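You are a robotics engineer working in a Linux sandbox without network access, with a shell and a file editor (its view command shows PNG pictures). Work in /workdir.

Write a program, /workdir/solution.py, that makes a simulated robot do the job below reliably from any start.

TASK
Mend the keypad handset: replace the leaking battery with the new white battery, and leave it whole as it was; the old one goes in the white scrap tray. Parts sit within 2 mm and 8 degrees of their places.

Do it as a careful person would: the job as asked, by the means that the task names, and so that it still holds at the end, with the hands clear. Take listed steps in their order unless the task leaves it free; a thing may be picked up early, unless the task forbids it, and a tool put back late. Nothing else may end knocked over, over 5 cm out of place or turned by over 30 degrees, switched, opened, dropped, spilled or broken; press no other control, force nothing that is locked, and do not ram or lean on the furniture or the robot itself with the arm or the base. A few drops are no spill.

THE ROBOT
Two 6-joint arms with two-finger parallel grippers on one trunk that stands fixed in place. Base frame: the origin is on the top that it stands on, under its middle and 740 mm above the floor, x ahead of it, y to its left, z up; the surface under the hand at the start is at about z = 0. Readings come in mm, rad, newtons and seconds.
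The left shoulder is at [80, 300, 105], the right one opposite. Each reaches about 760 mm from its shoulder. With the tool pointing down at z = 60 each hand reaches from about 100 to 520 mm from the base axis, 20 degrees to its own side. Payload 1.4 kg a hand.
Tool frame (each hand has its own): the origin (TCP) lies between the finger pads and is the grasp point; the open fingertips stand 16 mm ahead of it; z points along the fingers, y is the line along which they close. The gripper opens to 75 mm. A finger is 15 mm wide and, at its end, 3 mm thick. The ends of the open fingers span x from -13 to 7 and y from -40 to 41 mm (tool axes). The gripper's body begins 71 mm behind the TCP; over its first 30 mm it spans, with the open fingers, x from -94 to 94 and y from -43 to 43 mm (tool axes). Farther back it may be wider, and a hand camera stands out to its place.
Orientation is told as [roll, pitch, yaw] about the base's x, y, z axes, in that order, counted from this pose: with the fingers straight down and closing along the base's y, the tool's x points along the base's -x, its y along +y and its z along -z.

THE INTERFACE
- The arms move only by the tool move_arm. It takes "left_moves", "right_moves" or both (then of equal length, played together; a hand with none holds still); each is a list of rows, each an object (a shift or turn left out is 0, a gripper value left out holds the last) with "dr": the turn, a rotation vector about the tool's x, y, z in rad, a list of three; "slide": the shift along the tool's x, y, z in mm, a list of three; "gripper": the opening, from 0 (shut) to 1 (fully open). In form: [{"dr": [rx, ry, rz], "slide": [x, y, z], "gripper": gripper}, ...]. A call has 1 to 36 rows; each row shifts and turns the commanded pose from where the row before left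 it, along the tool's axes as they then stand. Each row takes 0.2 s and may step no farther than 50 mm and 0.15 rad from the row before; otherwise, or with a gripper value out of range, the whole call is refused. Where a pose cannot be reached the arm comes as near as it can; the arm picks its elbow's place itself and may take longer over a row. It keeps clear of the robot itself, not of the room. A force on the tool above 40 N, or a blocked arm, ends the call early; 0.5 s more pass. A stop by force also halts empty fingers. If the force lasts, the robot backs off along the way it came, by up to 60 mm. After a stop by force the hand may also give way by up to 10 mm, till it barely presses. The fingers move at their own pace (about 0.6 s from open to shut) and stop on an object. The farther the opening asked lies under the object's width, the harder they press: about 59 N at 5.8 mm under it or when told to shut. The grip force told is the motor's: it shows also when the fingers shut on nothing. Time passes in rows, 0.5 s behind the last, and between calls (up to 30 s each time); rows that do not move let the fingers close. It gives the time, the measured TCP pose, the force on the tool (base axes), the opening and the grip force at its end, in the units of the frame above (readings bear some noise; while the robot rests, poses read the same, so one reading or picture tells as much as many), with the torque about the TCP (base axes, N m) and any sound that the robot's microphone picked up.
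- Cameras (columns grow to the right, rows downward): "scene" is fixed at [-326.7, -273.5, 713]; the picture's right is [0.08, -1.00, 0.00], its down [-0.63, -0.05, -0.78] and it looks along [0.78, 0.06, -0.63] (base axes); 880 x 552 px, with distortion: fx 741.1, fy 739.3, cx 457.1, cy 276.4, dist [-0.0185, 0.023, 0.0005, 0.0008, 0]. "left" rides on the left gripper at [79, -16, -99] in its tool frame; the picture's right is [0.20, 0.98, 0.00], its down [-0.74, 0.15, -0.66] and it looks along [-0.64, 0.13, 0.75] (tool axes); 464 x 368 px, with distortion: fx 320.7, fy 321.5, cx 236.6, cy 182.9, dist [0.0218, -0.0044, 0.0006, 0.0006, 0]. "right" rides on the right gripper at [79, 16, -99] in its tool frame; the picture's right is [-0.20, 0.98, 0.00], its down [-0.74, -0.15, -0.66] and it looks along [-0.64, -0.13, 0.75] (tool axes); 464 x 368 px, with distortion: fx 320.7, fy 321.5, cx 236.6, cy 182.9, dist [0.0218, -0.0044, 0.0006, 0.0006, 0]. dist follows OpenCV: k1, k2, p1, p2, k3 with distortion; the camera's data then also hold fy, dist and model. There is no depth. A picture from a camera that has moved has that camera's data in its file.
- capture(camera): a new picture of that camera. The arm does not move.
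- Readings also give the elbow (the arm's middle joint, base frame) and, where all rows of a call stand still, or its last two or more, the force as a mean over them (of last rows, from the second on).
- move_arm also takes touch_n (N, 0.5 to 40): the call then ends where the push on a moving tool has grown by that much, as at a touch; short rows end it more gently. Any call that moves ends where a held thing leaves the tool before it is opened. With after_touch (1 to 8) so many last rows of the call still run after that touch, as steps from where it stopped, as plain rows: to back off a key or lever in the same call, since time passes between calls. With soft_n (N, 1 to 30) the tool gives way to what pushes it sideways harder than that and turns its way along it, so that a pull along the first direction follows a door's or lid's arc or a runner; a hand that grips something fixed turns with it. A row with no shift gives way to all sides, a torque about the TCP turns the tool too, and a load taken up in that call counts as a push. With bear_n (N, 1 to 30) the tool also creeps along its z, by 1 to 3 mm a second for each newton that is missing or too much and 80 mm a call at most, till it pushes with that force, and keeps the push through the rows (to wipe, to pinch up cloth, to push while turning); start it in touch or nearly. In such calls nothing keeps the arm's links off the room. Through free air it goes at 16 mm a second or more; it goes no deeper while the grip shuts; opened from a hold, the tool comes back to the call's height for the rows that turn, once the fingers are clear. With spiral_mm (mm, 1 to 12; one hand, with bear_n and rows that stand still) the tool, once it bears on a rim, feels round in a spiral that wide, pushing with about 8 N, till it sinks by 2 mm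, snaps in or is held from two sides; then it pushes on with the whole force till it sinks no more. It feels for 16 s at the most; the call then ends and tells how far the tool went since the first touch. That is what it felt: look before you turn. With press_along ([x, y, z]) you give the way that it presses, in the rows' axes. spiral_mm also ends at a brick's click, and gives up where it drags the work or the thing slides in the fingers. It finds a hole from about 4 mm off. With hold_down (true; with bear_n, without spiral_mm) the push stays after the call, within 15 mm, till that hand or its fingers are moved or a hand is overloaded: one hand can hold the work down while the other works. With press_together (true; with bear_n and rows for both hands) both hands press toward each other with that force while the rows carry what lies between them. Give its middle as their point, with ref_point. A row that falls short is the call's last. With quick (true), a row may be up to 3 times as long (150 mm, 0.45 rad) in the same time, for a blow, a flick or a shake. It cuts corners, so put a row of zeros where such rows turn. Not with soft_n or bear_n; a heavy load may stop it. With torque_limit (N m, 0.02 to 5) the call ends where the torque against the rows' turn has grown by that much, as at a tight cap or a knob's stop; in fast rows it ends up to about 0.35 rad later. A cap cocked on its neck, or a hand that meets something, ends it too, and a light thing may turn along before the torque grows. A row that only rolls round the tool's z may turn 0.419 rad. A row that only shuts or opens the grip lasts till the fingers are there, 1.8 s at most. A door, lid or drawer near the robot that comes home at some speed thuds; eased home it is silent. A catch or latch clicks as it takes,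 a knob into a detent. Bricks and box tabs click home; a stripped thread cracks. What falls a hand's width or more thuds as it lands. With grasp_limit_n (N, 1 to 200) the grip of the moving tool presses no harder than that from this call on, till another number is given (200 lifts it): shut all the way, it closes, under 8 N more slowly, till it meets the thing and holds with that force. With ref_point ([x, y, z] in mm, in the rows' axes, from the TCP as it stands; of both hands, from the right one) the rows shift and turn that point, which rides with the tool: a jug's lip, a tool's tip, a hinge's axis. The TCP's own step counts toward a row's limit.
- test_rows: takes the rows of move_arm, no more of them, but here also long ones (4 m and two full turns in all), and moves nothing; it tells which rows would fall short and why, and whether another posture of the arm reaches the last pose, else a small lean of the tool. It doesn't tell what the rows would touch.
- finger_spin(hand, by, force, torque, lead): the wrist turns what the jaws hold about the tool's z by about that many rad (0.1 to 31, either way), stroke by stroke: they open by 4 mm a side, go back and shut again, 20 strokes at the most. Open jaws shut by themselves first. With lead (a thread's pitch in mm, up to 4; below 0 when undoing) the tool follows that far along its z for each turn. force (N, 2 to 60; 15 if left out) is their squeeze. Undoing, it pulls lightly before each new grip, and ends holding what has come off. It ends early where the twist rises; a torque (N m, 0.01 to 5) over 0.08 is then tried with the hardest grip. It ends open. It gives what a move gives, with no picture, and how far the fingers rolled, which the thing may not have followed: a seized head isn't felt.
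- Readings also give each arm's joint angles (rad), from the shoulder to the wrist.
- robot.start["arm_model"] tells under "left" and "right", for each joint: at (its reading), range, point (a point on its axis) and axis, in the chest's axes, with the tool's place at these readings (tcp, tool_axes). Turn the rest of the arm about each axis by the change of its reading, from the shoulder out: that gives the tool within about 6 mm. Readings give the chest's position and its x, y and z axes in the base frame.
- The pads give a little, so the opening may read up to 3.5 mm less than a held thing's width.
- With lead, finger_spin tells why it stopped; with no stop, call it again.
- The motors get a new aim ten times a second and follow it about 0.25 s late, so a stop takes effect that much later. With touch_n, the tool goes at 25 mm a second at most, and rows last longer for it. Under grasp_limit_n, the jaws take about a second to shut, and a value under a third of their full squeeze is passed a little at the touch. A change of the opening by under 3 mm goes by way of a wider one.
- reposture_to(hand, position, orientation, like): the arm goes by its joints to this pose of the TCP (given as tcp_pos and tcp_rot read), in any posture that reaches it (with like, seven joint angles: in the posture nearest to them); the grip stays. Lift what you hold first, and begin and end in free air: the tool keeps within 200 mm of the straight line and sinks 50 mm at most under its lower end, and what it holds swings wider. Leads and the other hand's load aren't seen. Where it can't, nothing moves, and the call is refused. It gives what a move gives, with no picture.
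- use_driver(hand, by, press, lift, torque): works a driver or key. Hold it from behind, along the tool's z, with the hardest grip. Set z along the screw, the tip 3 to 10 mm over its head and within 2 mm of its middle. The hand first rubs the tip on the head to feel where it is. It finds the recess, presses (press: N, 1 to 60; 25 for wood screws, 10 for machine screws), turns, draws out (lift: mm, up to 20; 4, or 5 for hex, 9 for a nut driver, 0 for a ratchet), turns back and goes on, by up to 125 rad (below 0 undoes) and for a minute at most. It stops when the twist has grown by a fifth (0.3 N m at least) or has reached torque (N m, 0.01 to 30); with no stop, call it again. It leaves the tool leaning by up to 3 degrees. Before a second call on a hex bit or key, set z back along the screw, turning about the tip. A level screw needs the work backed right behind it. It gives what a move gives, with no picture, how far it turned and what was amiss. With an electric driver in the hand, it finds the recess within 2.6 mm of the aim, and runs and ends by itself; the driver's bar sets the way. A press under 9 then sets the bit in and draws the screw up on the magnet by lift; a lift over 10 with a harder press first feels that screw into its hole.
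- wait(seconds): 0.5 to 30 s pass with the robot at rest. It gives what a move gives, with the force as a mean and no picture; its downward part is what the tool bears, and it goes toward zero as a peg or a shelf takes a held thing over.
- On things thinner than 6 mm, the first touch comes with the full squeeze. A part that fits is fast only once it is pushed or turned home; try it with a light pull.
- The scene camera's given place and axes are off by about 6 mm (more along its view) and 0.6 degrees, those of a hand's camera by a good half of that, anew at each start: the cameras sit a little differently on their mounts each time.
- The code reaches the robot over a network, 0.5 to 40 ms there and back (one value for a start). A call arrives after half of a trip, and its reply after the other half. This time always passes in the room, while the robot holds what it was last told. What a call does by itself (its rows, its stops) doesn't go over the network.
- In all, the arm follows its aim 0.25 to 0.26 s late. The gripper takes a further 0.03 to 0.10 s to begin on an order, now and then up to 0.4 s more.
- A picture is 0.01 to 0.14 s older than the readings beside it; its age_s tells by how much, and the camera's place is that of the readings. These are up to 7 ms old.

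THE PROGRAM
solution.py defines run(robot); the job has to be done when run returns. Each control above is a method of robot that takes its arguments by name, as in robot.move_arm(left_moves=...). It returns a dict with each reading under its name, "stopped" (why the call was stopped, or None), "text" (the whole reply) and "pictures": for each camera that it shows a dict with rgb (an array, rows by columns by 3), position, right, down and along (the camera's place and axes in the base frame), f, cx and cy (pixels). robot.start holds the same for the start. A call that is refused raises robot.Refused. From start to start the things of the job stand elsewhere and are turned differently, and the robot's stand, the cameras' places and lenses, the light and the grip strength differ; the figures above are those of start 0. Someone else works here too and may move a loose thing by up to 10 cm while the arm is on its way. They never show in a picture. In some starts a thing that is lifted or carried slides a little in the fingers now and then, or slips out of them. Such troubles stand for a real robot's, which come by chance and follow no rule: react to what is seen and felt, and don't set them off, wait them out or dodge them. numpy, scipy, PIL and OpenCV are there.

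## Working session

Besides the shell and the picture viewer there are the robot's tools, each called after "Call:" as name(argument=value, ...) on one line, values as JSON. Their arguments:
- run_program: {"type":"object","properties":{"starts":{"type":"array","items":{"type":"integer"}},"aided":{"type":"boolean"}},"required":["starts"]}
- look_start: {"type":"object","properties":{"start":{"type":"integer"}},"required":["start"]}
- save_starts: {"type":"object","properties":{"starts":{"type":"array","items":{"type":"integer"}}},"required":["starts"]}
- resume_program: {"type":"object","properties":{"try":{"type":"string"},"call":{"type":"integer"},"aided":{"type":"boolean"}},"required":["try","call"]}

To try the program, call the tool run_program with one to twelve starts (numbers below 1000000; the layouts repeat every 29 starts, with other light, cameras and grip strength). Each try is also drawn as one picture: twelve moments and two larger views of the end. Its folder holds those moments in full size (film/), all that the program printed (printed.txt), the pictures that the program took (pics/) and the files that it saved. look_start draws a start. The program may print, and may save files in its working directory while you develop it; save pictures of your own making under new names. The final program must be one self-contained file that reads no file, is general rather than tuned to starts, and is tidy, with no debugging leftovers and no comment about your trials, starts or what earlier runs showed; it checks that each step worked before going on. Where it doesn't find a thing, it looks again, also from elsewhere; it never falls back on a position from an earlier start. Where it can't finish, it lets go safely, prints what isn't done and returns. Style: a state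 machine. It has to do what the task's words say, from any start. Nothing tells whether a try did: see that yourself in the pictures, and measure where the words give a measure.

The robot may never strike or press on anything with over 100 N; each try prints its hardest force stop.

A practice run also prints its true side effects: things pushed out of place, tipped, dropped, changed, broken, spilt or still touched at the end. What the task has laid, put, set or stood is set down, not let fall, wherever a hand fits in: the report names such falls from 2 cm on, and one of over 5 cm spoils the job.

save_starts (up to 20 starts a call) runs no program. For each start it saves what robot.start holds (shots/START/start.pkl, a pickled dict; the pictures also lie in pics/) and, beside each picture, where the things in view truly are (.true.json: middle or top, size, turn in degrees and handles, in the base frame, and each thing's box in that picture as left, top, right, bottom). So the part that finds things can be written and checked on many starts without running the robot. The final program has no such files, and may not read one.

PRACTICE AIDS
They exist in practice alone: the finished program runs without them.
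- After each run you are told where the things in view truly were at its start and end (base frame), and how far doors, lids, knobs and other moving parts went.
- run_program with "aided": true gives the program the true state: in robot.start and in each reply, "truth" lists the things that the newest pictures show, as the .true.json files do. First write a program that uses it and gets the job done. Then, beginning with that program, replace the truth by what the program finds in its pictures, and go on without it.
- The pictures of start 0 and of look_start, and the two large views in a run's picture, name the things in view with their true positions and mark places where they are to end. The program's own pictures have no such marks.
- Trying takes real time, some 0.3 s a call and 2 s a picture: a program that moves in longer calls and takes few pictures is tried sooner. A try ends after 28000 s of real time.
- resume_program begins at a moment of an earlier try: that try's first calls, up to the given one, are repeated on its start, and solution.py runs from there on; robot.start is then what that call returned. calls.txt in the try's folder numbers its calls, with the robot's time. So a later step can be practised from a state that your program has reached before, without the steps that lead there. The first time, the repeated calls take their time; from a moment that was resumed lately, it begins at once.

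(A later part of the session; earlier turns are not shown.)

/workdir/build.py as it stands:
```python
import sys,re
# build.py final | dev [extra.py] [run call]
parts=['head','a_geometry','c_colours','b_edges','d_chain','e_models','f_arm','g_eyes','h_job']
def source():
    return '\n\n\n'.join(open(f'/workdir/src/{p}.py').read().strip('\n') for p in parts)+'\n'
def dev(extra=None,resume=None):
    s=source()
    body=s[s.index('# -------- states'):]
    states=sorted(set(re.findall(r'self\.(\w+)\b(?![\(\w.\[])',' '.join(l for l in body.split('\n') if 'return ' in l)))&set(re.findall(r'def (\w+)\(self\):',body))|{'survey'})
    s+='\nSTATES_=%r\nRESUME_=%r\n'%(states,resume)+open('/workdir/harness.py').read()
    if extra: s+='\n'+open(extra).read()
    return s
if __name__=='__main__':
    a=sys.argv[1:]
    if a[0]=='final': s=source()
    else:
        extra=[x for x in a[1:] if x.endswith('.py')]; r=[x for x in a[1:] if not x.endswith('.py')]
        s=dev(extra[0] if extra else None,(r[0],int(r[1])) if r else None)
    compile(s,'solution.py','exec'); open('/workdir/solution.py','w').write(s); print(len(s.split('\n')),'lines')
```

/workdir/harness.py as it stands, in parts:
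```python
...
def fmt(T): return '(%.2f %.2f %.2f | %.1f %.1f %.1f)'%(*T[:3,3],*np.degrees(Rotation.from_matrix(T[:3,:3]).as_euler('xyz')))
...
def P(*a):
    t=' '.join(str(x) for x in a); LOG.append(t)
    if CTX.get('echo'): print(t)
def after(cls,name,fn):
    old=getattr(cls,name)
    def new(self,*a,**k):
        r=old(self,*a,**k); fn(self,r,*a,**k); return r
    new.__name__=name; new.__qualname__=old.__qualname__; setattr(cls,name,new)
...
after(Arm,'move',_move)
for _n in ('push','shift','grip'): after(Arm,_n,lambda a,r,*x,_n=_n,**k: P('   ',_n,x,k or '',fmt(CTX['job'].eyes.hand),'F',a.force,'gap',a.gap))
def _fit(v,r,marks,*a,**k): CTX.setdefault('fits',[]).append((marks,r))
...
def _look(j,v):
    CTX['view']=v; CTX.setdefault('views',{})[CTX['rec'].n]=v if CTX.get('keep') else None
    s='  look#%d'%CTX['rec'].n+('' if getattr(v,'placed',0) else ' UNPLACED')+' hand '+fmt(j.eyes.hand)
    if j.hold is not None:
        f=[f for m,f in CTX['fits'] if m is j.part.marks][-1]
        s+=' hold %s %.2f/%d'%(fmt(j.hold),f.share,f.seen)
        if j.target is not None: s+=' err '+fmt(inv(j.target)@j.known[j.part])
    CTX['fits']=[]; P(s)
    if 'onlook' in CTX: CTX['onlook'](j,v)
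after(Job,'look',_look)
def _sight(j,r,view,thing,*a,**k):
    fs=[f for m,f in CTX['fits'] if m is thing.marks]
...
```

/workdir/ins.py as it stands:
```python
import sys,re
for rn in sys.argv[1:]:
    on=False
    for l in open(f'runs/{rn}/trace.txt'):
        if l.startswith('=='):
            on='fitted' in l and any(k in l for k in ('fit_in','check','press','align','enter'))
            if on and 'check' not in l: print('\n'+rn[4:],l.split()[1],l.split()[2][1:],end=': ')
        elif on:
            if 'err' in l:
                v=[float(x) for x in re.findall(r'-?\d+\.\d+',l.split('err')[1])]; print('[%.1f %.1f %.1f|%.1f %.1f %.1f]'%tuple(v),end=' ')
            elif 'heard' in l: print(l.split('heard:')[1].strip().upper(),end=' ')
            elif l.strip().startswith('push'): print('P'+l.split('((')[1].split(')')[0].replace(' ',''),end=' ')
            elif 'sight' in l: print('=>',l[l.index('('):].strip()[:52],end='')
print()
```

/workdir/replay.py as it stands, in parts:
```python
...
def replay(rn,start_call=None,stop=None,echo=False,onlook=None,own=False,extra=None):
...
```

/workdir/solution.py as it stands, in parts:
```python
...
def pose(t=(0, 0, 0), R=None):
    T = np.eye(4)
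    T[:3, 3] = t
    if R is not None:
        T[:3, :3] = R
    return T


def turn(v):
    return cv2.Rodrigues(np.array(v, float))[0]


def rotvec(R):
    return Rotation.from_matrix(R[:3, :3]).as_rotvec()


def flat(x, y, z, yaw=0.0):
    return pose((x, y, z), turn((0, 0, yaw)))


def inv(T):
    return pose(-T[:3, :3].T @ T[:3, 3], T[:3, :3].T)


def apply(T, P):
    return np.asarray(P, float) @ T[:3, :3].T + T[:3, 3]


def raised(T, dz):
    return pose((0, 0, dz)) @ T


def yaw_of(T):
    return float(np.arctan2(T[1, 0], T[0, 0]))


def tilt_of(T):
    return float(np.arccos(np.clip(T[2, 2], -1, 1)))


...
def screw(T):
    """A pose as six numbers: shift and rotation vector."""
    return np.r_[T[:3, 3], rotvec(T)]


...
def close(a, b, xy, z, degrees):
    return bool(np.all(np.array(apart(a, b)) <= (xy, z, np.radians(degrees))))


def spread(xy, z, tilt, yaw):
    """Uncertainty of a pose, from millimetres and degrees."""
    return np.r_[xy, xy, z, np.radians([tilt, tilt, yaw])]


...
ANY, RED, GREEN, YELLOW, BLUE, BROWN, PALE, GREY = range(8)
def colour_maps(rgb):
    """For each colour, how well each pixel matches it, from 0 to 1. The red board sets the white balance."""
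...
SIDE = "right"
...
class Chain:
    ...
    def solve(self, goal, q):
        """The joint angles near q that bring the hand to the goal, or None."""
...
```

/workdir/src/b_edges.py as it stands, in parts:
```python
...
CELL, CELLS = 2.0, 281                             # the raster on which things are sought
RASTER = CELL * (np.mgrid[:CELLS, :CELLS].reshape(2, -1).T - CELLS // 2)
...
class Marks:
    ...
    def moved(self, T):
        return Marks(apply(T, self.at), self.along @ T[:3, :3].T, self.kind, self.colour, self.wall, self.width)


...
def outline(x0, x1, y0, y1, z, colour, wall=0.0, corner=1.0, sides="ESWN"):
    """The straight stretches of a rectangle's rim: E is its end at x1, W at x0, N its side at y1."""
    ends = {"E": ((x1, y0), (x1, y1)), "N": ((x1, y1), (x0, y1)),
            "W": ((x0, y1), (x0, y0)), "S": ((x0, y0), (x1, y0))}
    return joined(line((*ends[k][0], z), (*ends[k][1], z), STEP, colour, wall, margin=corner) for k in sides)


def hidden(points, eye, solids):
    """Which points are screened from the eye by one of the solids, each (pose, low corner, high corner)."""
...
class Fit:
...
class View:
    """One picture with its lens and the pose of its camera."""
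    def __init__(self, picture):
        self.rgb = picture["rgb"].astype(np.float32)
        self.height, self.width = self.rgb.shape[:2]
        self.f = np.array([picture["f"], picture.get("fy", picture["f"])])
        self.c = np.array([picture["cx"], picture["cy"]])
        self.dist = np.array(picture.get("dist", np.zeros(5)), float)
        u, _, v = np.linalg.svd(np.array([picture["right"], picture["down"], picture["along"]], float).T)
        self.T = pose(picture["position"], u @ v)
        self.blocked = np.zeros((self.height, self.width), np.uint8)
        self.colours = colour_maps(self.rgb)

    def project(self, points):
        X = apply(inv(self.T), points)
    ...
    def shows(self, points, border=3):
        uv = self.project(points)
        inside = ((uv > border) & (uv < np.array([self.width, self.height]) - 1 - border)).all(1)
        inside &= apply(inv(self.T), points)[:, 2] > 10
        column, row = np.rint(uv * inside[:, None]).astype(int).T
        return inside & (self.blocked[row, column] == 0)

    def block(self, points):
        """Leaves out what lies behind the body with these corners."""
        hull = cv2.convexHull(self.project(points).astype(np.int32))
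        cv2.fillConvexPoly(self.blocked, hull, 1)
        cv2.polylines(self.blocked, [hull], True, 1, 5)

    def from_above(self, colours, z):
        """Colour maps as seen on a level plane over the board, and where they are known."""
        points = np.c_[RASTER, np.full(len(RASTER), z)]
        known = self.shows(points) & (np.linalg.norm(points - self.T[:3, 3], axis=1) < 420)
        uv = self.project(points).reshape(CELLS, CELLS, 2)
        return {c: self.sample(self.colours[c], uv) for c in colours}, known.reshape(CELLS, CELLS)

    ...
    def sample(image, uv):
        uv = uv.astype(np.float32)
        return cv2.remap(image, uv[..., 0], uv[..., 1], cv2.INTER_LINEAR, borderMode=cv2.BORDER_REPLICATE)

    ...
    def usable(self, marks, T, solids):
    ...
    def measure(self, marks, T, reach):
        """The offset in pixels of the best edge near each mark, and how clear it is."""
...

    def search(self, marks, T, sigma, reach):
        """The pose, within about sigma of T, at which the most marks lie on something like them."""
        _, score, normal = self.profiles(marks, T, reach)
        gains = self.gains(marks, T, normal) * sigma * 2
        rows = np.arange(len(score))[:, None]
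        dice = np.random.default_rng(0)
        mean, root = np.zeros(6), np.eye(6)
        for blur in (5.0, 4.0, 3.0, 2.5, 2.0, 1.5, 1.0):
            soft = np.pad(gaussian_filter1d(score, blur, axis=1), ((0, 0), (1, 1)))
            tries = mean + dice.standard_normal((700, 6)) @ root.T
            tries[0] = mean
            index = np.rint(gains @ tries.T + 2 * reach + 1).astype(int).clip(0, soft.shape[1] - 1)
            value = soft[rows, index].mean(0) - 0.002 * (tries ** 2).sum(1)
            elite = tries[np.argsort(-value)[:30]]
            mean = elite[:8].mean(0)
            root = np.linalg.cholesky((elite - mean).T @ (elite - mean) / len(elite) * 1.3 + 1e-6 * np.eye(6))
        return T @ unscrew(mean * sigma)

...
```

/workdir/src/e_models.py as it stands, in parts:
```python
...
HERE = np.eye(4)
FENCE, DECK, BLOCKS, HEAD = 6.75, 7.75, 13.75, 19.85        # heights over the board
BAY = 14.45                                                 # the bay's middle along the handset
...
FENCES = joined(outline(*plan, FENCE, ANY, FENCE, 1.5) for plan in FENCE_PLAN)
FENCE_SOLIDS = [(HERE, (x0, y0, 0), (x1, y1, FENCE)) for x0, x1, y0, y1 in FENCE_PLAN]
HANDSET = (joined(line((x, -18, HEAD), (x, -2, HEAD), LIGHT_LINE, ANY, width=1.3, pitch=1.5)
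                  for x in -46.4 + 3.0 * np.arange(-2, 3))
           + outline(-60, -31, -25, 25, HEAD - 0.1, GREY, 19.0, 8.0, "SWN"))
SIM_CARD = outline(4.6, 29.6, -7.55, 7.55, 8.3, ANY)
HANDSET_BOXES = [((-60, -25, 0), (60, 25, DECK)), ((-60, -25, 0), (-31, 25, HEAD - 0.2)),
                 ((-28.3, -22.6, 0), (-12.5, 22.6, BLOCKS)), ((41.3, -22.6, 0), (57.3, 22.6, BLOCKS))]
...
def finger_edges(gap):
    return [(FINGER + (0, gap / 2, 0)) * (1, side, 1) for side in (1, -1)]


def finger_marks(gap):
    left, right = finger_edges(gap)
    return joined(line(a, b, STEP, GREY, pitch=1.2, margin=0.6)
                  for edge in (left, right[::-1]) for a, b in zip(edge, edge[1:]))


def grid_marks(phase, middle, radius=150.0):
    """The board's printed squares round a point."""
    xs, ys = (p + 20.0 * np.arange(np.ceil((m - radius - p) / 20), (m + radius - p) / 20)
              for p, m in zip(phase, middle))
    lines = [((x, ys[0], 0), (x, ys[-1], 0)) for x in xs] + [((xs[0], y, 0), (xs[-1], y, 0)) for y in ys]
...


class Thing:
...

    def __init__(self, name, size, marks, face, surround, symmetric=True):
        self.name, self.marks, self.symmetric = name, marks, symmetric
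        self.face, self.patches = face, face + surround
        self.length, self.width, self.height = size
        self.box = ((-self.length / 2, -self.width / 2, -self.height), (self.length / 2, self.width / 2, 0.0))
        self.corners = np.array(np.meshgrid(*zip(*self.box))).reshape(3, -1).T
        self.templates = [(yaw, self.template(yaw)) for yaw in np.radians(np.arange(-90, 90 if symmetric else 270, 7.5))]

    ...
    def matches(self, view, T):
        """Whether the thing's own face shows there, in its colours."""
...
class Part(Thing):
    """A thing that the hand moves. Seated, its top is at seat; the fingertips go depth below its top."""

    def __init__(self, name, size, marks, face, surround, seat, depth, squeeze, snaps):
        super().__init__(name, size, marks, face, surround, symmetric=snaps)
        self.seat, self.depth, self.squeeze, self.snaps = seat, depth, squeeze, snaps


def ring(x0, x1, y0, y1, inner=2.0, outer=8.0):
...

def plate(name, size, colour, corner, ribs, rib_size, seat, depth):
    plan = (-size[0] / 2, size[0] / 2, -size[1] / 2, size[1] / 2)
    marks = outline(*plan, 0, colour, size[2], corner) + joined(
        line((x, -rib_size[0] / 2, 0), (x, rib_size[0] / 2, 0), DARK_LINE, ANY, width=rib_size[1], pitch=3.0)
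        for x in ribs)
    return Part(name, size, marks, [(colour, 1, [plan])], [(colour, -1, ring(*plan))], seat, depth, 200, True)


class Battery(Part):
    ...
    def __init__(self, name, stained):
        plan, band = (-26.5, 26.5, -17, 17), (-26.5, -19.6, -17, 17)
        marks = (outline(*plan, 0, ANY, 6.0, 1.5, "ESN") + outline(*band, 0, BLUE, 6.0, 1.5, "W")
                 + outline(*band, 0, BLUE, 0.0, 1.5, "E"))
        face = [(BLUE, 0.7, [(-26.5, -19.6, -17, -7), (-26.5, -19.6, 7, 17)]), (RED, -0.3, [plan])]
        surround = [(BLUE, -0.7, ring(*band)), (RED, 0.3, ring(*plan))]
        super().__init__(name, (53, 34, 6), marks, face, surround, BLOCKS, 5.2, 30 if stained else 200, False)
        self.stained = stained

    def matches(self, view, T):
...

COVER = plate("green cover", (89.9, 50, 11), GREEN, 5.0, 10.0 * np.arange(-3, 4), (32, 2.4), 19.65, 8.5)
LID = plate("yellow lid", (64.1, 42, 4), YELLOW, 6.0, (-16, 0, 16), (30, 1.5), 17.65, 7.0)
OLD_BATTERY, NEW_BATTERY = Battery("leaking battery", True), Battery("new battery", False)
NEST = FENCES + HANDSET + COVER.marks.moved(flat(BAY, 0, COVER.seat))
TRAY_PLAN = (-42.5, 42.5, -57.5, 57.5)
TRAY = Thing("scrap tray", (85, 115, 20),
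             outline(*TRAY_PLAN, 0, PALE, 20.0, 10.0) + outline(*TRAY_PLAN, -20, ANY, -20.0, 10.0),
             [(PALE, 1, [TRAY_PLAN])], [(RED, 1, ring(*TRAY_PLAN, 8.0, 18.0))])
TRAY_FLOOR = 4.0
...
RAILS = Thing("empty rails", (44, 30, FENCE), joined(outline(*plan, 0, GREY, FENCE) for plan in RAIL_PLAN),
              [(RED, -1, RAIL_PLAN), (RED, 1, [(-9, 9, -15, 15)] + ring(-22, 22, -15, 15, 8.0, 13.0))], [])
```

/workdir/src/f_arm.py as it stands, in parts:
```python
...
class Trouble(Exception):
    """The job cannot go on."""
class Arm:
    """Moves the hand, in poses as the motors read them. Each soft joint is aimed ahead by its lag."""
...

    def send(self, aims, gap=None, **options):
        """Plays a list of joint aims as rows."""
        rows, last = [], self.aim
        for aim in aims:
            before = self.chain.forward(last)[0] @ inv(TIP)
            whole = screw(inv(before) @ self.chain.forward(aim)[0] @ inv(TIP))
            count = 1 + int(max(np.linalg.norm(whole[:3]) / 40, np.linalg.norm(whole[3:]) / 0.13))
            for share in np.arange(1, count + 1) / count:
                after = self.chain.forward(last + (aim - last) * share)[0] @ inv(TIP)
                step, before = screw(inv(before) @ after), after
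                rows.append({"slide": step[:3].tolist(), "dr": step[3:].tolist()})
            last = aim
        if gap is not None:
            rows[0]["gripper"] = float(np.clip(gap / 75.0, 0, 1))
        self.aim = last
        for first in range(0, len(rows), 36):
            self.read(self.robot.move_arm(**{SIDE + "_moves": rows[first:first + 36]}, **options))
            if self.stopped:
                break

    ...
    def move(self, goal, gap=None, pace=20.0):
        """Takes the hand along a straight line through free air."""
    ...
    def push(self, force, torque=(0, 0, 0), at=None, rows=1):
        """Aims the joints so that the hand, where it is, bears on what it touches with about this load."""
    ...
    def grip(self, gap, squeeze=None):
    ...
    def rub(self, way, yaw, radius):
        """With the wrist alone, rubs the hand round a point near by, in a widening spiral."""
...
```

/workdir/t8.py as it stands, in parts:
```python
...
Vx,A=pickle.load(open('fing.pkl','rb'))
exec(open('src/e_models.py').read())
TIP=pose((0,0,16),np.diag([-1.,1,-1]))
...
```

```bash
cd /workdir; cat > src/g_eyes.py <<'E'
# ---------------------------------------------------------------- seeing with the hand's camera

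class Drift:
    """How the hand's true pose differs from the read one. This changes smoothly from place to place."""

    SCALE = np.array([1, 1, 1, 100, 100, 100])

    def __init__(self):
        self.places, self.errors = np.zeros((0, 6)), np.zeros((0, 6))
        self.last, self.rest = np.zeros(6), np.zeros(6)

    @staticmethod
    def kinship(a, b):
        squares = ((a[:, None] - b[None]) ** 2).sum(2)
        return 400 * np.exp(-squares / (2 * 400 ** 2)) + np.exp(-squares / (2 * 80 ** 2))

    def trend(self, place):
        if not len(self.places):
            return np.zeros(6)
        mean = self.errors.mean(0)
        weights = np.linalg.solve(self.kinship(self.places, self.places) + 0.4 * np.eye(len(self.places)),
                                  self.errors - mean)
        return mean + self.kinship(place[None], self.places)[0] @ weights

    def note(self, read, true, sure):
        """A sure note counts for good; any other only near by and till the next one."""
        error = np.r_[(true - read)[:3, 3], rotvec(true @ inv(read))]
        self.last = screw(read) * self.SCALE
        if sure:
            self.places, self.errors = np.r_[self.places, [self.last]], np.r_[self.errors, [error]]
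        self.rest = error - self.trend(self.last)

    def distance(self, read):
        return np.linalg.norm(screw(read) * self.SCALE - self.last)

    def error(self, read):
        return self.trend(screw(read) * self.SCALE) + self.rest * np.exp(-0.5 * (self.distance(read) / 100) ** 2)

    def true(self, read):
        error = self.error(read)
        return pose(read[:3, 3] + error[:3], turn(error[3:]) @ read[:3, :3])

    def read(self, true):
        read = true
        for _ in range(3):
            error = self.error(read)
            read = pose(true[:3, 3] - error[:3], turn(-error[3:]) @ true[:3, :3])
        return read


class Eyes:
    """Keeps the hand's true pose over the board, and finds things there."""

    def __init__(self, robot, arm):
        self.robot, self.arm = robot, arm
        self.mount = inv(arm.pose) @ View(robot.start["pictures"][SIDE]).T
        self.frame, self.drift = HERE, Drift()      # the board's frame in the base's, as the motors read it
        self.phase = None                           # of the board's squares
        self.solids = []                            # what may hide an edge
        self.clear = np.zeros((CELLS, CELLS), bool)

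    @property
    def read(self):
        return inv(self.frame) @ self.arm.pose

    @property
    def hand(self):
        return self.drift.true(self.read)

    def as_read(self, goal):
        return self.frame @ self.drift.read(goal)

    def rebase(self, hand):
        """Begins a new frame, in which the hand is here. A slight turn is put down to the arm."""
        yaw = yaw_of(self.arm.pose @ inv(hand))
        R = turn((0, 0, yaw if abs(yaw) > 0.12 else 0.0))
        self.frame, self.drift = pose(self.arm.pose[:3, 3] - R @ hand[:3, 3], R), Drift()
        self.drift.note(self.read, hand, True)

    def calibrate(self):
        """Finds how the camera sits on the hand from the open fingers in its picture."""
        view = self.capture()
        view.T = self.mount
        fit = view.fit(finger_marks(self.arm.gap), HERE, spread(4, 4, 0.3, 0.3), reach=30)
        if fit.share > 0.75:
            self.mount = inv(fit.T) @ self.mount
        return fit.share > 0.75

    def capture(self):
        view = View(self.robot.capture(camera=SIDE)["pictures"][SIDE])
        view.T = self.hand @ self.mount
        view.blocked[int(0.82 * view.height):] = 1
        return view

    def look(self):
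        """A new picture, with the fingers left out."""
        view, hand = self.capture(), self.hand
        for edge in finger_edges(self.arm.gap):
            inner = edge[:2] * (1, 0, 1) + edge[3] * (0, 1, 0)
            view.block(apply(hand, np.r_[edge[1:6], inner[1:]]))
            view.block(apply(hand, np.r_[edge[[0, 1, 5, 6]], inner, edge[[0, 6]] + (0, 0, 18)]))
        return view

    def place(self, view):
        """Places the camera by the board's squares; the nest's fences tell which square is which."""
        guess, pivot = view.T, flat(*self.hand[:2, 3], 0)
        doubt = min(1.2 + 0.025 * self.drift.distance(self.read), 5.0)
        for start in [(0, 0), (0, 10), (10, 0), (10, 10)][:4 if doubt > 2 else 1]:
            view.T = flat(*start, 0) @ guess
            if self.on_squares(view, pivot, doubt):
                break
        else:
            view.T = guess
            return
        view.T = flat(*20 * np.round((guess - view.T)[:2, 3] / 20), 0) @ view.T
        sure = False
        for shift in sorted(20 * (np.mgrid[:3, :3].reshape(2, -1).T - 1), key=np.linalg.norm):
            nest = flat(*shift, 0)
            fit = view.fit(FENCES, nest, spread(0.4, 0.05, 0.02, 0.1), [(nest @ T, *box) for T, *box in self.solids])
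            if fit.share > 0.7 and fit.seen > 40:
                view.T, sure = inv(nest) @ view.T, True
                break
        view.placed = True
        self.drift.note(self.read, view.T @ inv(self.mount), sure)
        colours, known = view.from_above([RED], 0.0)
        known[known] = ~hidden(np.c_[RASTER, np.zeros(len(RASTER))][known.ravel()], view.T[:3, 3], self.solids)
        self.clear[known] = colours[RED][known] > 0.3

    def on_squares(self, view, pivot, doubt):
        for reach in (int(5 * doubt) + 2, 0):
            grid = self.squares(view, self.phase, pivot[:2, 3])
            fit = view.fit((grid + FENCES).moved(inv(pivot)), pivot, spread(doubt, 0.9 + doubt / 3, 0.8, 0.6),
                           self.solids, reach)
            view.T = pivot @ inv(fit.T) @ view.T
        return all(view.agreement(grid[np.abs(grid.along[:, k]) > 0.5], HERE, self.solids) > 0.4 for k in (0, 1))

    @staticmethod
    def squares(view, phase, middle):
        """The lines of the squares that lie free and near enough to be seen."""
        grid = grid_marks(phase, middle)
        on_board = view.sample(cv2.erode(view.colours[RED], np.ones((7, 7))), view.project(grid.at)[None])[0] > 0.5
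        return grid[on_board & (np.linalg.norm(grid.at - view.T[:3, 3], axis=1) < 280)]

    def find_nest(self, view):
        """Finds the closed handset in its nest by its cover, and makes the nest the frame of all poses."""
        fits = [Fit(HERE, 0.0, 0)]
        for rough in self.sweep(view, COVER, COVER.seat - 3):
            rough = raised(rough, 3)
            for cover in (view.fit(COVER.marks, rough, spread(4, 5, 2.5, 4), reach=24).T, rough):
                for yaw in (0, np.pi):
                    guess = cover @ flat(0, 0, 0, yaw) @ flat(-BAY, 0, -COVER.seat)
                    guess = view.fit(NEST, guess, spread(3, 4, 2.5, 3), reach=18).T
                    solids = [(guess @ T, *box) for T, *box in self.solids]
                    fits.append(view.fit(NEST, guess, spread(1.5, 2, 1.5, 1), solids, 8))
        best = max(fits, key=lambda fit: fit.share * fit.seen)
        if best.share < 0.8 or best.seen < 0.4 * len(NEST.at):
            return False
        view.T = inv(best.T) @ view.T
        self.rebase(view.T @ inv(self.mount))
        return True

    def find_squares(self, view):
        """Finds where the lines of the board's squares lie about the nest."""
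        steps = np.arange(-100, 100, 0.25)
        points = np.stack(np.meshgrid(steps, steps, [0.0], indexing="ij"), -1).reshape(-1, 3)
        uv = view.project(points).reshape(len(steps), len(steps), 2)
        board = view.sample(cv2.erode(view.colours[RED], np.ones((9, 9))), uv) > 0.5
        board &= view.shows(points).reshape(board.shape)
        level = np.log(view.sample(view.rgb, uv)[..., 0] + 10)
        phase = []
        for axis in (0, 1):
            dark = (gaussian_filter1d(level, 5, axis) - gaussian_filter1d(level, 1, axis)).clip(-0.02, 0.02)
            phase.append(steps[(dark * board).sum(1 - axis).reshape(-1, 80).sum(0).argmax()])
        for _ in range(2):
            grid = view.fit(self.squares(view, phase, (0, 0)), HERE, spread(1.0, 1.0, 0.7, 0.6), self.solids, 5)
            nest = view.fit(NEST, grid.T, spread(1.0, 0.02, 0.01, 0.02), self.solids, 5)
            phase = phase - (inv(grid.T) @ nest.T)[:2, 3]
            view.T = inv(nest.T) @ view.T
        if min(grid.share / 0.4, nest.share / 0.8) < 1:
            return False
        self.phase = phase
        self.rebase(view.T @ inv(self.mount))
        return True

    @staticmethod
    def sweep(view, thing, z, count=3):
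        """The poses at this height at which the thing's colours match the picture best."""
        colours, known = view.from_above({colour for colour, _, _ in thing.patches}, z)
        layers = {colour: (layer - 0.5) * known for colour, layer in colours.items()}
        scores = np.array([sum(cv2.filter2D(layers[colour], -1, kernel, borderType=cv2.BORDER_CONSTANT)
                               for colour, kernel in kernels.items()) for _, kernels in thing.templates])
        scores = scores.reshape(len(scores), -1)
        best, found = scores.max(0), []
        while len(found) < count and best.max() > 0.3:
            cell = best.argmax()
            found.append(flat(*RASTER[cell], z, thing.templates[scores[:, cell].argmax()][0]))
            best[np.linalg.norm(RASTER - RASTER[cell], axis=1) < 0.7 * thing.width] = 0
        return found

    def follow(self, view, thing, guess, sigma, reach):
        """Fits a lying thing near a guess. One that is nearly level at a known height is taken to be so."""
        fit = view.fit(thing.marks, guess, sigma, reach=reach)
        if reach > 12:
            fit = view.fit(thing.marks, fit.T, np.minimum(sigma, spread(2, 2, 4, 2)), reach=8)
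        z = min(thing.levels, key=lambda level: abs(level - fit.T[2, 3]))
        if abs(z - fit.T[2, 3]) < 1.2 and tilt_of(fit.T) < 0.04:
            level = view.fit(thing.marks, self.slid(view, fit.T, z), spread(1, 0.05, 0.05, 1), reach=4)
            fit = level if level.share > fit.share - 0.1 else fit
        good = fit.share >= thing.least and fit.seen > 0.4 * len(thing.marks.at) and thing.matches(view, fit.T)
        return fit if good else None

    @staticmethod
    def slid(view, T, z):
        """The level pose at height z that lies on the same line of sight."""
        eye = view.T[:3, 3]
        return flat(*eye + (T[:3, 3] - eye) * (eye[2] - z) / (eye[2] - T[2, 3]), yaw_of(T))

    def spot(self, view, thing):
        """Seeks the thing anywhere in the picture: lying level, else leaning on something."""
        roughs, doubt = self.sweep(view, thing, np.mean(thing.levels) - thing.height / 3), 2 + thing.height / 5
        passes = [(thing.levels, spread(doubt, 0.7, 0.5, 4), int(5 * doubt))]
        if isinstance(thing, Part):
            passes.append((thing.height + np.array([4, 10, 16]), spread(doubt, 3, 9, 6), 26))
        fits = []
        for heights, sigma, reach in passes:
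            fits += [self.follow(view, thing, self.slid(view, rough, z), sigma, reach) for rough in roughs for z in heights]
            if any(fit and fit.share > 0.9 for fit in fits):
                break
        return max(filter(None, fits), key=lambda fit: fit.share, default=None)
E
python - <<'E'
p='src/b_edges.py'; s=open(p).read()
s=s.replace("        self.colours = colour_maps(self.rgb)\n","        self.colours = colour_maps(self.rgb)\n        self.placed = False\n")
s=s.replace('''    def search(self, marks''','''    def agreement(self, marks, T, solids):
        """The share of the marks in view that lie on something like them."""
        use = self.usable(marks, T, solids) if len(marks.at) else marks
        if len(use.at) < 20:
            return 0.0
        offset, clear, _ = self.measure(use, T, 2)
        return float(np.mean((np.abs(offset) < 0.8) & (clear > 0.25)))

    def search(self, marks''')
open(p,'w').write(s)
p='src/e_models.py'; s=open(p).read()
s=s.replace('''    def __init__(self, name, size, marks, face, surround, symmetric=True):
        self.name, self.marks, self.symmetric = name, marks, symmetric
''','''    def __init__(self, name, size, marks, face, surround, least=0.72, symmetric=True):
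        self.name, self.marks, self.least, self.symmetric = name, marks, least, symmetric
''')
s=s.replace('''        self.box = (''','''        self.levels = [self.height]     # the heights at which its top may lie
        self.box = (''',1)
s=s.replace('''    """A thing that the hand moves. Seated, its top is at seat; the fingertips go depth below its top."""

    def __init__(self, name, size, marks, face, surround, seat, depth, squeeze, snaps):
        super().__init__(name, size, marks, face, surround, symmetric=snaps)
        self.seat, self.depth, self.squeeze, self.snaps = seat, depth, squeeze, snaps
''','''    """A thing that the hand moves. The fingertips go depth below its top.

    Seated, its top is at seat; it stands higher by rim where it misses the way in.
    """

    def __init__(self, name, size, marks, face, surround, seat, rim, depth, squeeze, snaps):
        super().__init__(name, size, marks, face, surround, symmetric=snaps)
        self.seat, self.rim, self.depth, self.squeeze, self.snaps = seat, rim, depth, squeeze, snaps
        self.levels += [self.height + FENCE, seat]
''')
s=s.replace("rib_size, seat, depth):","rib_size, seat, rim, depth):").replace("seat, depth, 200, True)","seat, rim, depth, 200, True)")
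s=s.replace("BLOCKS, 5.2,","BLOCKS, 6.0, 5.2,").replace("19.65, 8.5)","19.65, 9.2, 8.5)").replace("17.65, 7.0)","17.65, 2.8, 7.0)")
s=s.replace("ring(*TRAY_PLAN, 8.0, 18.0))])","ring(*TRAY_PLAN, 8.0, 18.0))], least=0.55)")
s=s.replace("SIM_CARD = outline(4.6, 29.6, -7.55, 7.55, 8.3, ANY)\n","")
open(p,'w').write(s)
E
cat > src/h_job.py <<'E'
# ---------------------------------------------------------------- the job

ASIDE, SCRAP, HOME = "set aside", "put in the scrap tray", "fitted"
STEPS = [(COVER, ASIDE), (LID, ASIDE), (OLD_BATTERY, SCRAP), (NEW_BATTERY, HOME), (LID, HOME), (COVER, HOME)]
HOVER, CLEAR = 42.0, 27.0       # heights of the empty fingertips and of a carried part's underside
WORKSPACE = [(330, -160), (330, -280), (430, -220), (240, -220), (400, -90)]        # to look from, in the base's frame
AROUND = [(-10, -100), (-150, -35), (-10, 60), (115, 0), (100, -110), (-150, -120), (-150, 60), (100, 60), (-20, 0)]


class Job:
    """A state machine: each state is a method that returns the next state."""

    def __init__(self, robot):
        self.arm = Arm(robot)
        self.eyes = Eyes(robot, self.arm)
        self.steps = list(STEPS)
        self.known = {}             # where each thing was last seen
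        self.handset = HERE         # it has some play in its nest
        self.inside = [OLD_BATTERY, LID, COVER]
        self.hold = None            # the held part's pose in the hand
        self.grip = None            # the same, as it was when the part last shifted
        self.target = None          # where the held part goes
        self.polarity = 0.0         # which way round a battery lies in the bay
        self.entries = 0            # tries to get the held part in
        self.pickups = 0            # tries at this step

    @property
    def part(self):
        return self.steps[0][0]

    @property
    def aim(self):
        return self.steps[0][1]

    def run(self):
        state = self.survey
        try:
            while state:
                state = state()
        except Trouble as trouble:
            self.give_up(trouble)

    def give_up(self, trouble):
        print("Not done:", trouble)

    # -------- looking

    def seat(self, part):
        return self.handset @ flat(BAY, 0, part.seat, 0.0 if part.symmetric else self.polarity)

    def offset(self, T=None):
        """The part's pose against its seat."""
        part = self.part
        off = inv(self.seat(part)) @ (self.known[part] if T is None else T)
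        return off @ flat(0, 0, 0, np.pi) if part.symmetric and off[0, 0] < 0 else off

    def proud(self):
        """How far the part's highest corner stands above its place."""
        return apply(self.offset(), self.part.corners)[:, 2].max()

    def note_solids(self):
        self.eyes.solids = FENCE_SOLIDS + [(self.handset, *box) for box in HANDSET_BOXES]
        self.eyes.solids += [(raised(self.seat(part), -0.3), *part.box) for part in self.inside]

    def look(self):
        """A new picture. It renews the poses of the hand, of the handset and of a held part."""
        eyes = self.eyes
        self.note_solids()
        view = eyes.look()
        if self.hold is not None:
            self.track(view)
            view.block(apply(eyes.hand @ self.hold, self.part.corners))
        eyes.place(view)
        fit = view.fit(HANDSET, HERE, spread(0.5, 0.02, 0.01, 0.5), eyes.solids, 5)
        if fit.share > 0.8 and view.placed:
            self.handset = fit.T
        if self.hold is not None:
            self.known[self.part] = eyes.hand @ self.hold
        return view

    def track(self, view):
        """Finds how the part lies between the fingers. Its height there is hard to see, so small changes do not count."""
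        hand, marks = self.eyes.hand, self.part.marks
        for sigma, reach in (((1.0, 0.4, 1.0, 0.03, 0.03, 0.015), 8), ((4, 0.5, 3, 0.04, 0.15, 0.02), 26)):
            fit = view.fit(marks, hand @ self.hold, np.array(sigma), reach=reach)
            if fit.share > 0.75:
                break
        else:
            return
        self.hold = inv(hand) @ fit.T
        if abs(self.hold[2, 3] - self.grip[2, 3]) > (0.6 if self.part.snaps else 1.3):
            self.grip = self.hold
        guess = hand @ pose((*self.hold[:2, 3], self.grip[2, 3]), self.hold[:3, :3])
        self.hold = inv(hand) @ view.fit(marks, guess, spread(1, 0.1, 1, 1), start=fit.T).T

    def sight(self, view, thing):
        """Seeks the thing where it was, then in all of the picture."""
        fit = thing in self.known and self.eyes.follow(view, thing, self.known[thing], spread(1.5, 1, 1.5, 2), 10)
        fit = fit or self.eyes.spot(view, thing)
        if fit:
            self.known[thing] = fit.T
        return bool(fit)

    def seek(self, thing):
        """Looks over the board till it has seen the thing."""
        last = self.known.get(thing, HERE)[:2, 3]
        for x, y in [last] + sorted(AROUND, key=lambda place: np.linalg.norm(place - last)):
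            if self.sight(self.hover(x, y, height=70), thing):
                return
        raise Trouble(f"the {thing.name} cannot be found")

    # -------- moving

    def go(self, goal, gap=None):
        self.arm.move(self.eyes.as_read(goal), gap)

    def rise(self, height, gap=None):
        if self.eyes.hand[2, 3] < height - 3:
            self.go(raised(self.eyes.hand, height - self.eyes.hand[2, 3]), gap)

    def hover(self, x, y, yaw=0.0, height=HOVER):
        self.rise(HOVER - 10)
        self.go(flat(x, y, height, yaw), 75)
        return self.look()

    def bring(self, goal):
        """Takes the held part there and looks. Tells whether it is still held."""
        self.go(goal @ inv(self.hold))
        if self.lost():
            return False
        self.view = self.look()
        return True

    def lost(self):
        if abs(self.arm.gap + 1 - self.part.width) < 3:
            return False
        self.known[self.part] = self.eyes.hand @ self.hold
        self.hold = None
        return True

    def let_go(self):
        self.hold = None
        self.arm.grip(self.part.width + 12)

    def grasp_pose(self):
        part, T = self.part, self.known[self.part]
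        if abs(yaw_of(T)) > np.pi / 2:
            T = T @ flat(0, 0, 0, np.pi)
        return T @ flat(0, 0, -min(part.depth, T[2, 3] - 0.3))

    def free_place(self, yaw=0.0):
        """A place near the nest where the part and the open fingers have room on the board."""
        part = self.part
        room = np.ones((int((part.length + 24) / CELL), int((part.width + 44) / CELL)), np.uint8)
        clear = cv2.morphologyEx(self.eyes.clear.astype(np.uint8), cv2.MORPH_CLOSE, np.ones((2, 2)))
        places = RASTER[cv2.erode(clear, room).ravel() > 0]
        if not len(places):
            raise Trouble("there is no free place on the board")
        return flat(*places[np.linalg.norm(places - (BAY, -30), axis=1).argmin()], part.height, yaw)

    def destination(self):
        part, known = self.part, self.known
        if self.aim == HOME:
            target = self.seat(part)
        elif self.aim == SCRAP:
            target = flat(*known[TRAY][:2, 3], TRAY_FLOOR + part.height, yaw_of(self.hold))
        elif part is LID and RAILS in known:
            target = flat(*known[RAILS][:2, 3], FENCE + part.height, yaw_of(known[RAILS]))
        else:
            target = self.free_place()
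        if part.symmetric and (target @ inv(self.hold))[0, 0] < 0:
            target = target @ flat(0, 0, 0, np.pi)
        return target

    # -------- states

    def survey(self):
        arm, eyes = self.arm, self.eyes
        self.note_solids()
        for x, y in WORKSPACE:
            arm.move(pose((x, y, 105), turn((0, -0.15, 0))), 75)
            eyes.rebase(pose((0, 0, arm.pose[2, 3] - 9), arm.pose[:3, :3]))
            if eyes.calibrate() and eyes.find_nest(eyes.look()):
                self.go(pose((-15, 0, 55), turn((0, -0.1, 0))))
                view = eyes.look()
                if eyes.find_nest(view) and eyes.find_squares(view):
                    break
        else:
            raise Trouble("the handset cannot be found")
        self.known = {part: self.seat(part) for part in self.inside}
        for count, (x, y) in enumerate(AROUND):
            missing = [thing for thing in (NEW_BATTERY, TRAY, RAILS) if thing not in self.known]
            if not missing and count > 3:
                break
            view = self.hover(x, y, height=70)
            for thing in missing if view.placed else ():
                self.sight(view, thing)
        for thing in (NEW_BATTERY, TRAY):
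            if thing not in self.known:
                self.seek(thing)
        return self.find

    def find(self):
        self.pickups += 1
        if self.pickups > 8:
            raise Trouble(f"the {self.part.name} could not be {self.aim}")
        for _ in range(4):
            goal = self.grasp_pose()
            view = self.hover(*goal[:2, 3], yaw_of(goal))
            if not self.sight(view, self.part):
                self.seek(self.part)
            elif close(goal, self.grasp_pose(), 10, 20, 25):
                return self.grasp
        return self.find

    def grasp(self):
        part, arm, eyes = self.part, self.arm, self.eyes
        gap = part.width + 14
        for above, tolerance in ((part.depth + 4, (3.0, 3.0, 3.0)), (0.0, (2.2, 1.3, 2.0))):
            for _ in range(4):
                self.go(raised(self.grasp_pose(), above), gap)
                if not self.sight(self.look(), part) or not close(eyes.hand, self.grasp_pose(), 12, 30, 20):
                    return self.find
                if close(eyes.hand, raised(self.grasp_pose(), above), *tolerance):
                    break
        if part is OLD_BATTERY and part in self.inside:
            self.polarity = np.pi * (self.known[part][0, 0] < 0)
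        arm.grip(0, part.squeeze)
        if abs(arm.gap + 1 - part.width) > 3:
            arm.grip(gap)
            return self.find
        fit = self.look().fit(part.marks, self.known[part], np.array([1.5, 2.5, 0.15, 0.02, 0.01, 0.035]), reach=12)
        self.hold = self.grip = inv(eyes.hand) @ fit.T
        self.known[part], self.entries = fit.T, 0
        if part in self.inside:
            self.inside.remove(part)
        return self.unsnap if part.snaps and close(self.offset(), HERE, 3, 2, 5) else self.lift

    def unsnap(self):
        """Turns the handset against its fences so that they hold it down, and pulls the part off."""
        arm = self.arm
        start = arm.pose
        for twist in (0.12, 0.17, -0.17, 0.22):
            arm.sounds.clear()
            arm.shift(yaw=twist, rows=2)
            for _ in range(10):
                arm.shift((0, 0, 3))
                risen = arm.pose[2, 3] - start[2, 3]
                if risen > 3:
                    break
            if arm.heard("pop") and risen > 3:
                arm.move(raised(start, risen + 5))
                return self.lift
            arm.move(raised(start, -1))
        raise Trouble(f"the {self.part.name} does not come off")

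    def carrying(self, T):
        """The pose over T at which the part is clear of all on the board."""
        return raised(T, CLEAR - apply(T, self.part.corners)[:, 2].min())

    def lift(self):
        if not self.bring(raised(self.carrying(self.eyes.hand @ self.hold), 2)):
            return self.find
        return self.carry

    def carry(self):
        for _ in range(4):
            self.target = self.destination()
            if not self.bring(self.carrying(self.target)):
                return self.find
            if self.aim == SCRAP and not self.sight(self.view, TRAY):
                continue
            if close(self.target, self.destination(), 8, 50, 180):
                break
        self.target = self.destination()
        return self.align if self.aim == HOME else self.set_down

    def set_down(self):
        for above in (5.0, -1.5):
            if not self.bring(raised(self.target, above)):
                return self.find
        self.let_go()
        return self.check

    def align(self):
        part = self.part
        self.entries += 1
        if self.entries > 6:
            raise Trouble(f"the {part.name} does not go in")
        if self.proud() < part.rim + 2:
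            self.bring(raised(self.known[part], part.rim + 4 - self.offset()[2, 3]))
        for _ in range(3):
            if not self.bring(raised(self.destination(), part.rim + 3)):
                return self.find
            if close(self.offset(), flat(0, 0, part.rim + 3), 1.3, 2.5, 1.0):
                break
        return self.enter

    def enter(self):
        """Lays the part on its opening, and rubs it round there till it sinks in."""
        part = self.part
        if not self.bring(raised(self.destination(), part.rim - 2.5)):
            return self.find
        for radius in (5.0, 7.0, 7.0, None):
            off = self.offset()
            if self.proud() < part.rim - 0.8 and close(off, HERE, 1.2, 10, 3):
                return self.press
            if radius is None or self.lost():
                break
            if off[2, 3] > part.rim + 0.7:
                self.arm.shift((0, 0, part.rim - off[2, 3] - 1.5))
            self.arm.rub(-self.eyes.frame[:2, :2] @ self.seat(part)[:2, :2] @ off[:2, 3], -yaw_of(off), radius)
            self.look()
        return self.find if self.hold is None else self.align

    def press(self):
        part, arm = self.part, self.arm
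        self.go(raised(self.known[part], -1 - self.offset()[2, 3]) @ inv(self.hold))
        for force in (6, 12, 20, 26) if part.snaps else (5,):
            arm.push((0, 0, -force), rows=3)
            if arm.snapped():
                break
        arm.push((0, 0, -2), rows=2)
        if self.lost():
            return self.find
        self.look()
        if self.proud() > 1.5 or part.snaps and not arm.snapped():
            return self.align
        self.let_go()
        return self.check

    def check(self):
        part = self.part
        self.sight(self.hover(*self.eyes.hand[:2, 3], yaw_of(self.eyes.hand)), part)
        if self.aim == HOME:
            self.inside.append(part)
        self.steps.pop(0)
        self.pickups = 0
        return self.find if self.steps else self.leave

    def leave(self):
        self.rise(120)


def run(robot):
    Job(robot).run()
E
python - <<'E'
p='src/f_arm.py'; s=open(p).read()
s=s.replace('''    def send(self''','''    def snapped(self):
        """Whether the last that was heard of a catch is that it took."""
        heard = " ".join(self.sounds)
        return heard.rfind("snap") > heard.rfind("pop")

    def send(self''')
open(p,'w').write(s)
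p='src/h_job.py'; s=open(p).read()
s=s.replace("        self.known[part], self.entries = fit.T, 0\n","        self.known[part], self.entries = fit.T, 0\n        arm.sounds.clear()\n")
open(p,'w').write(s)
p='harness.py'; s=open(p).read()
s=s.replace("for _n in ('push','shift','grip')","for _n in ('push','shift','grip','rub')").replace("P('   ',_n,x,k or ''","P('   ',_n,str(x).replace('array','').replace('np.float64',''),k or ''")
s=s.replace("""' hand '+fmt(j.eyes.hand)
""","""' hand '+fmt(j.eyes.hand)
    s+=' d%.1f%s'%(np.linalg.norm((j.eyes.hand-CTX['guess'])[:3,3]),'' if len(j.eyes.drift.places) and (j.eyes.drift.places[-1]==j.eyes.drift.last).all() else '?')
""")
s=s.replace("if j.target is not None: s+=' err '+fmt(inv(j.target)@j.known[j.part])","""if j.aim==HOME: s+=' hs(%.1f %.1f %.1f) err '%(*j.handset[:2,3],np.degrees(yaw_of(j.handset)))+fmt(j.offset())
        elif j.target is not None: s+=' err '+fmt(inv(j.target)@j.known[j.part])""")
s=s.replace("after(Job,'look',_look)","after(Job,'look',_look)\nafter(Eyes,'look',lambda e,v: CTX.update(guess=e.hand))")
open(p,'w').write(s)
p='ins.py'; s=open(p).read()
s=s.replace("            elif 'sight' in l","            elif l.strip().startswith('rub'): print('RUB',end=' ')\n            elif 'sight' in l")
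s=s.replace("""if on and 'check' not in l: print('\\n'+rn[4:],l.split()[1],l.split()[2][1:],end=': ')""","""if on and 'align' in l: print('\\n'+rn[4:],l.split()[2][1:],end=': ')
            elif on: print(l.split()[1][:2],end=' ')""")
s=s.replace("print('[%.1f %.1f %.1f|%.1f %.1f %.1f]'%tuple(v),end=' ')","print('[%.1f %.1f %.1f]'%tuple(v[:3]) if max(map(abs,v[3:]))<.8 else '[%.1f %.1f %.1f|%.1f %.1f %.1f]'%tuple(v),end=' ')")
s=s.replace("'P'+l.split('((')[1].split(')')[0].replace(' ','')","'P'+l.split('((')[1].split(')')[0].split('-')[-1]")
open(p,'w').write(s)
E
python build.py dev; grep STATES_= solution.py; python - <<'E'
from replay import *
G=replay('019_start7',None,8,echo=True)
E
```

```text
1330 lines
STATES_=['align', 'carry', 'check', 'enter', 'find', 'grasp', 'leave', 'lift', 'press', 'set_down', 'survey', 'unsnap']
== survey [green cover set aside] call 0 t=0.0
Traceback (most recent call last):
  File "<string>", line 1322, in run
  File "<string>", line 922, in run
  File "<string>", line 1309, in new
  File "<string>", line 1292, in snapshot
_pickle.PicklingError: Can't pickle <class 'Drift'>: attribute lookup Drift on builtins failed

Traceback (most recent call last):
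  File "<string>", line 1322, in run
  File "<string>", line 922, in run
  File "<string>", line 1309, in new
  File "<string>", line 1292, in snapshot
_pickle.PicklingError: Can't pickle <class 'Drift'>: attribute lookup Drift on builtins failed

calls 0 pics 0 real 0 t 0.0 states 1 finds 0
```

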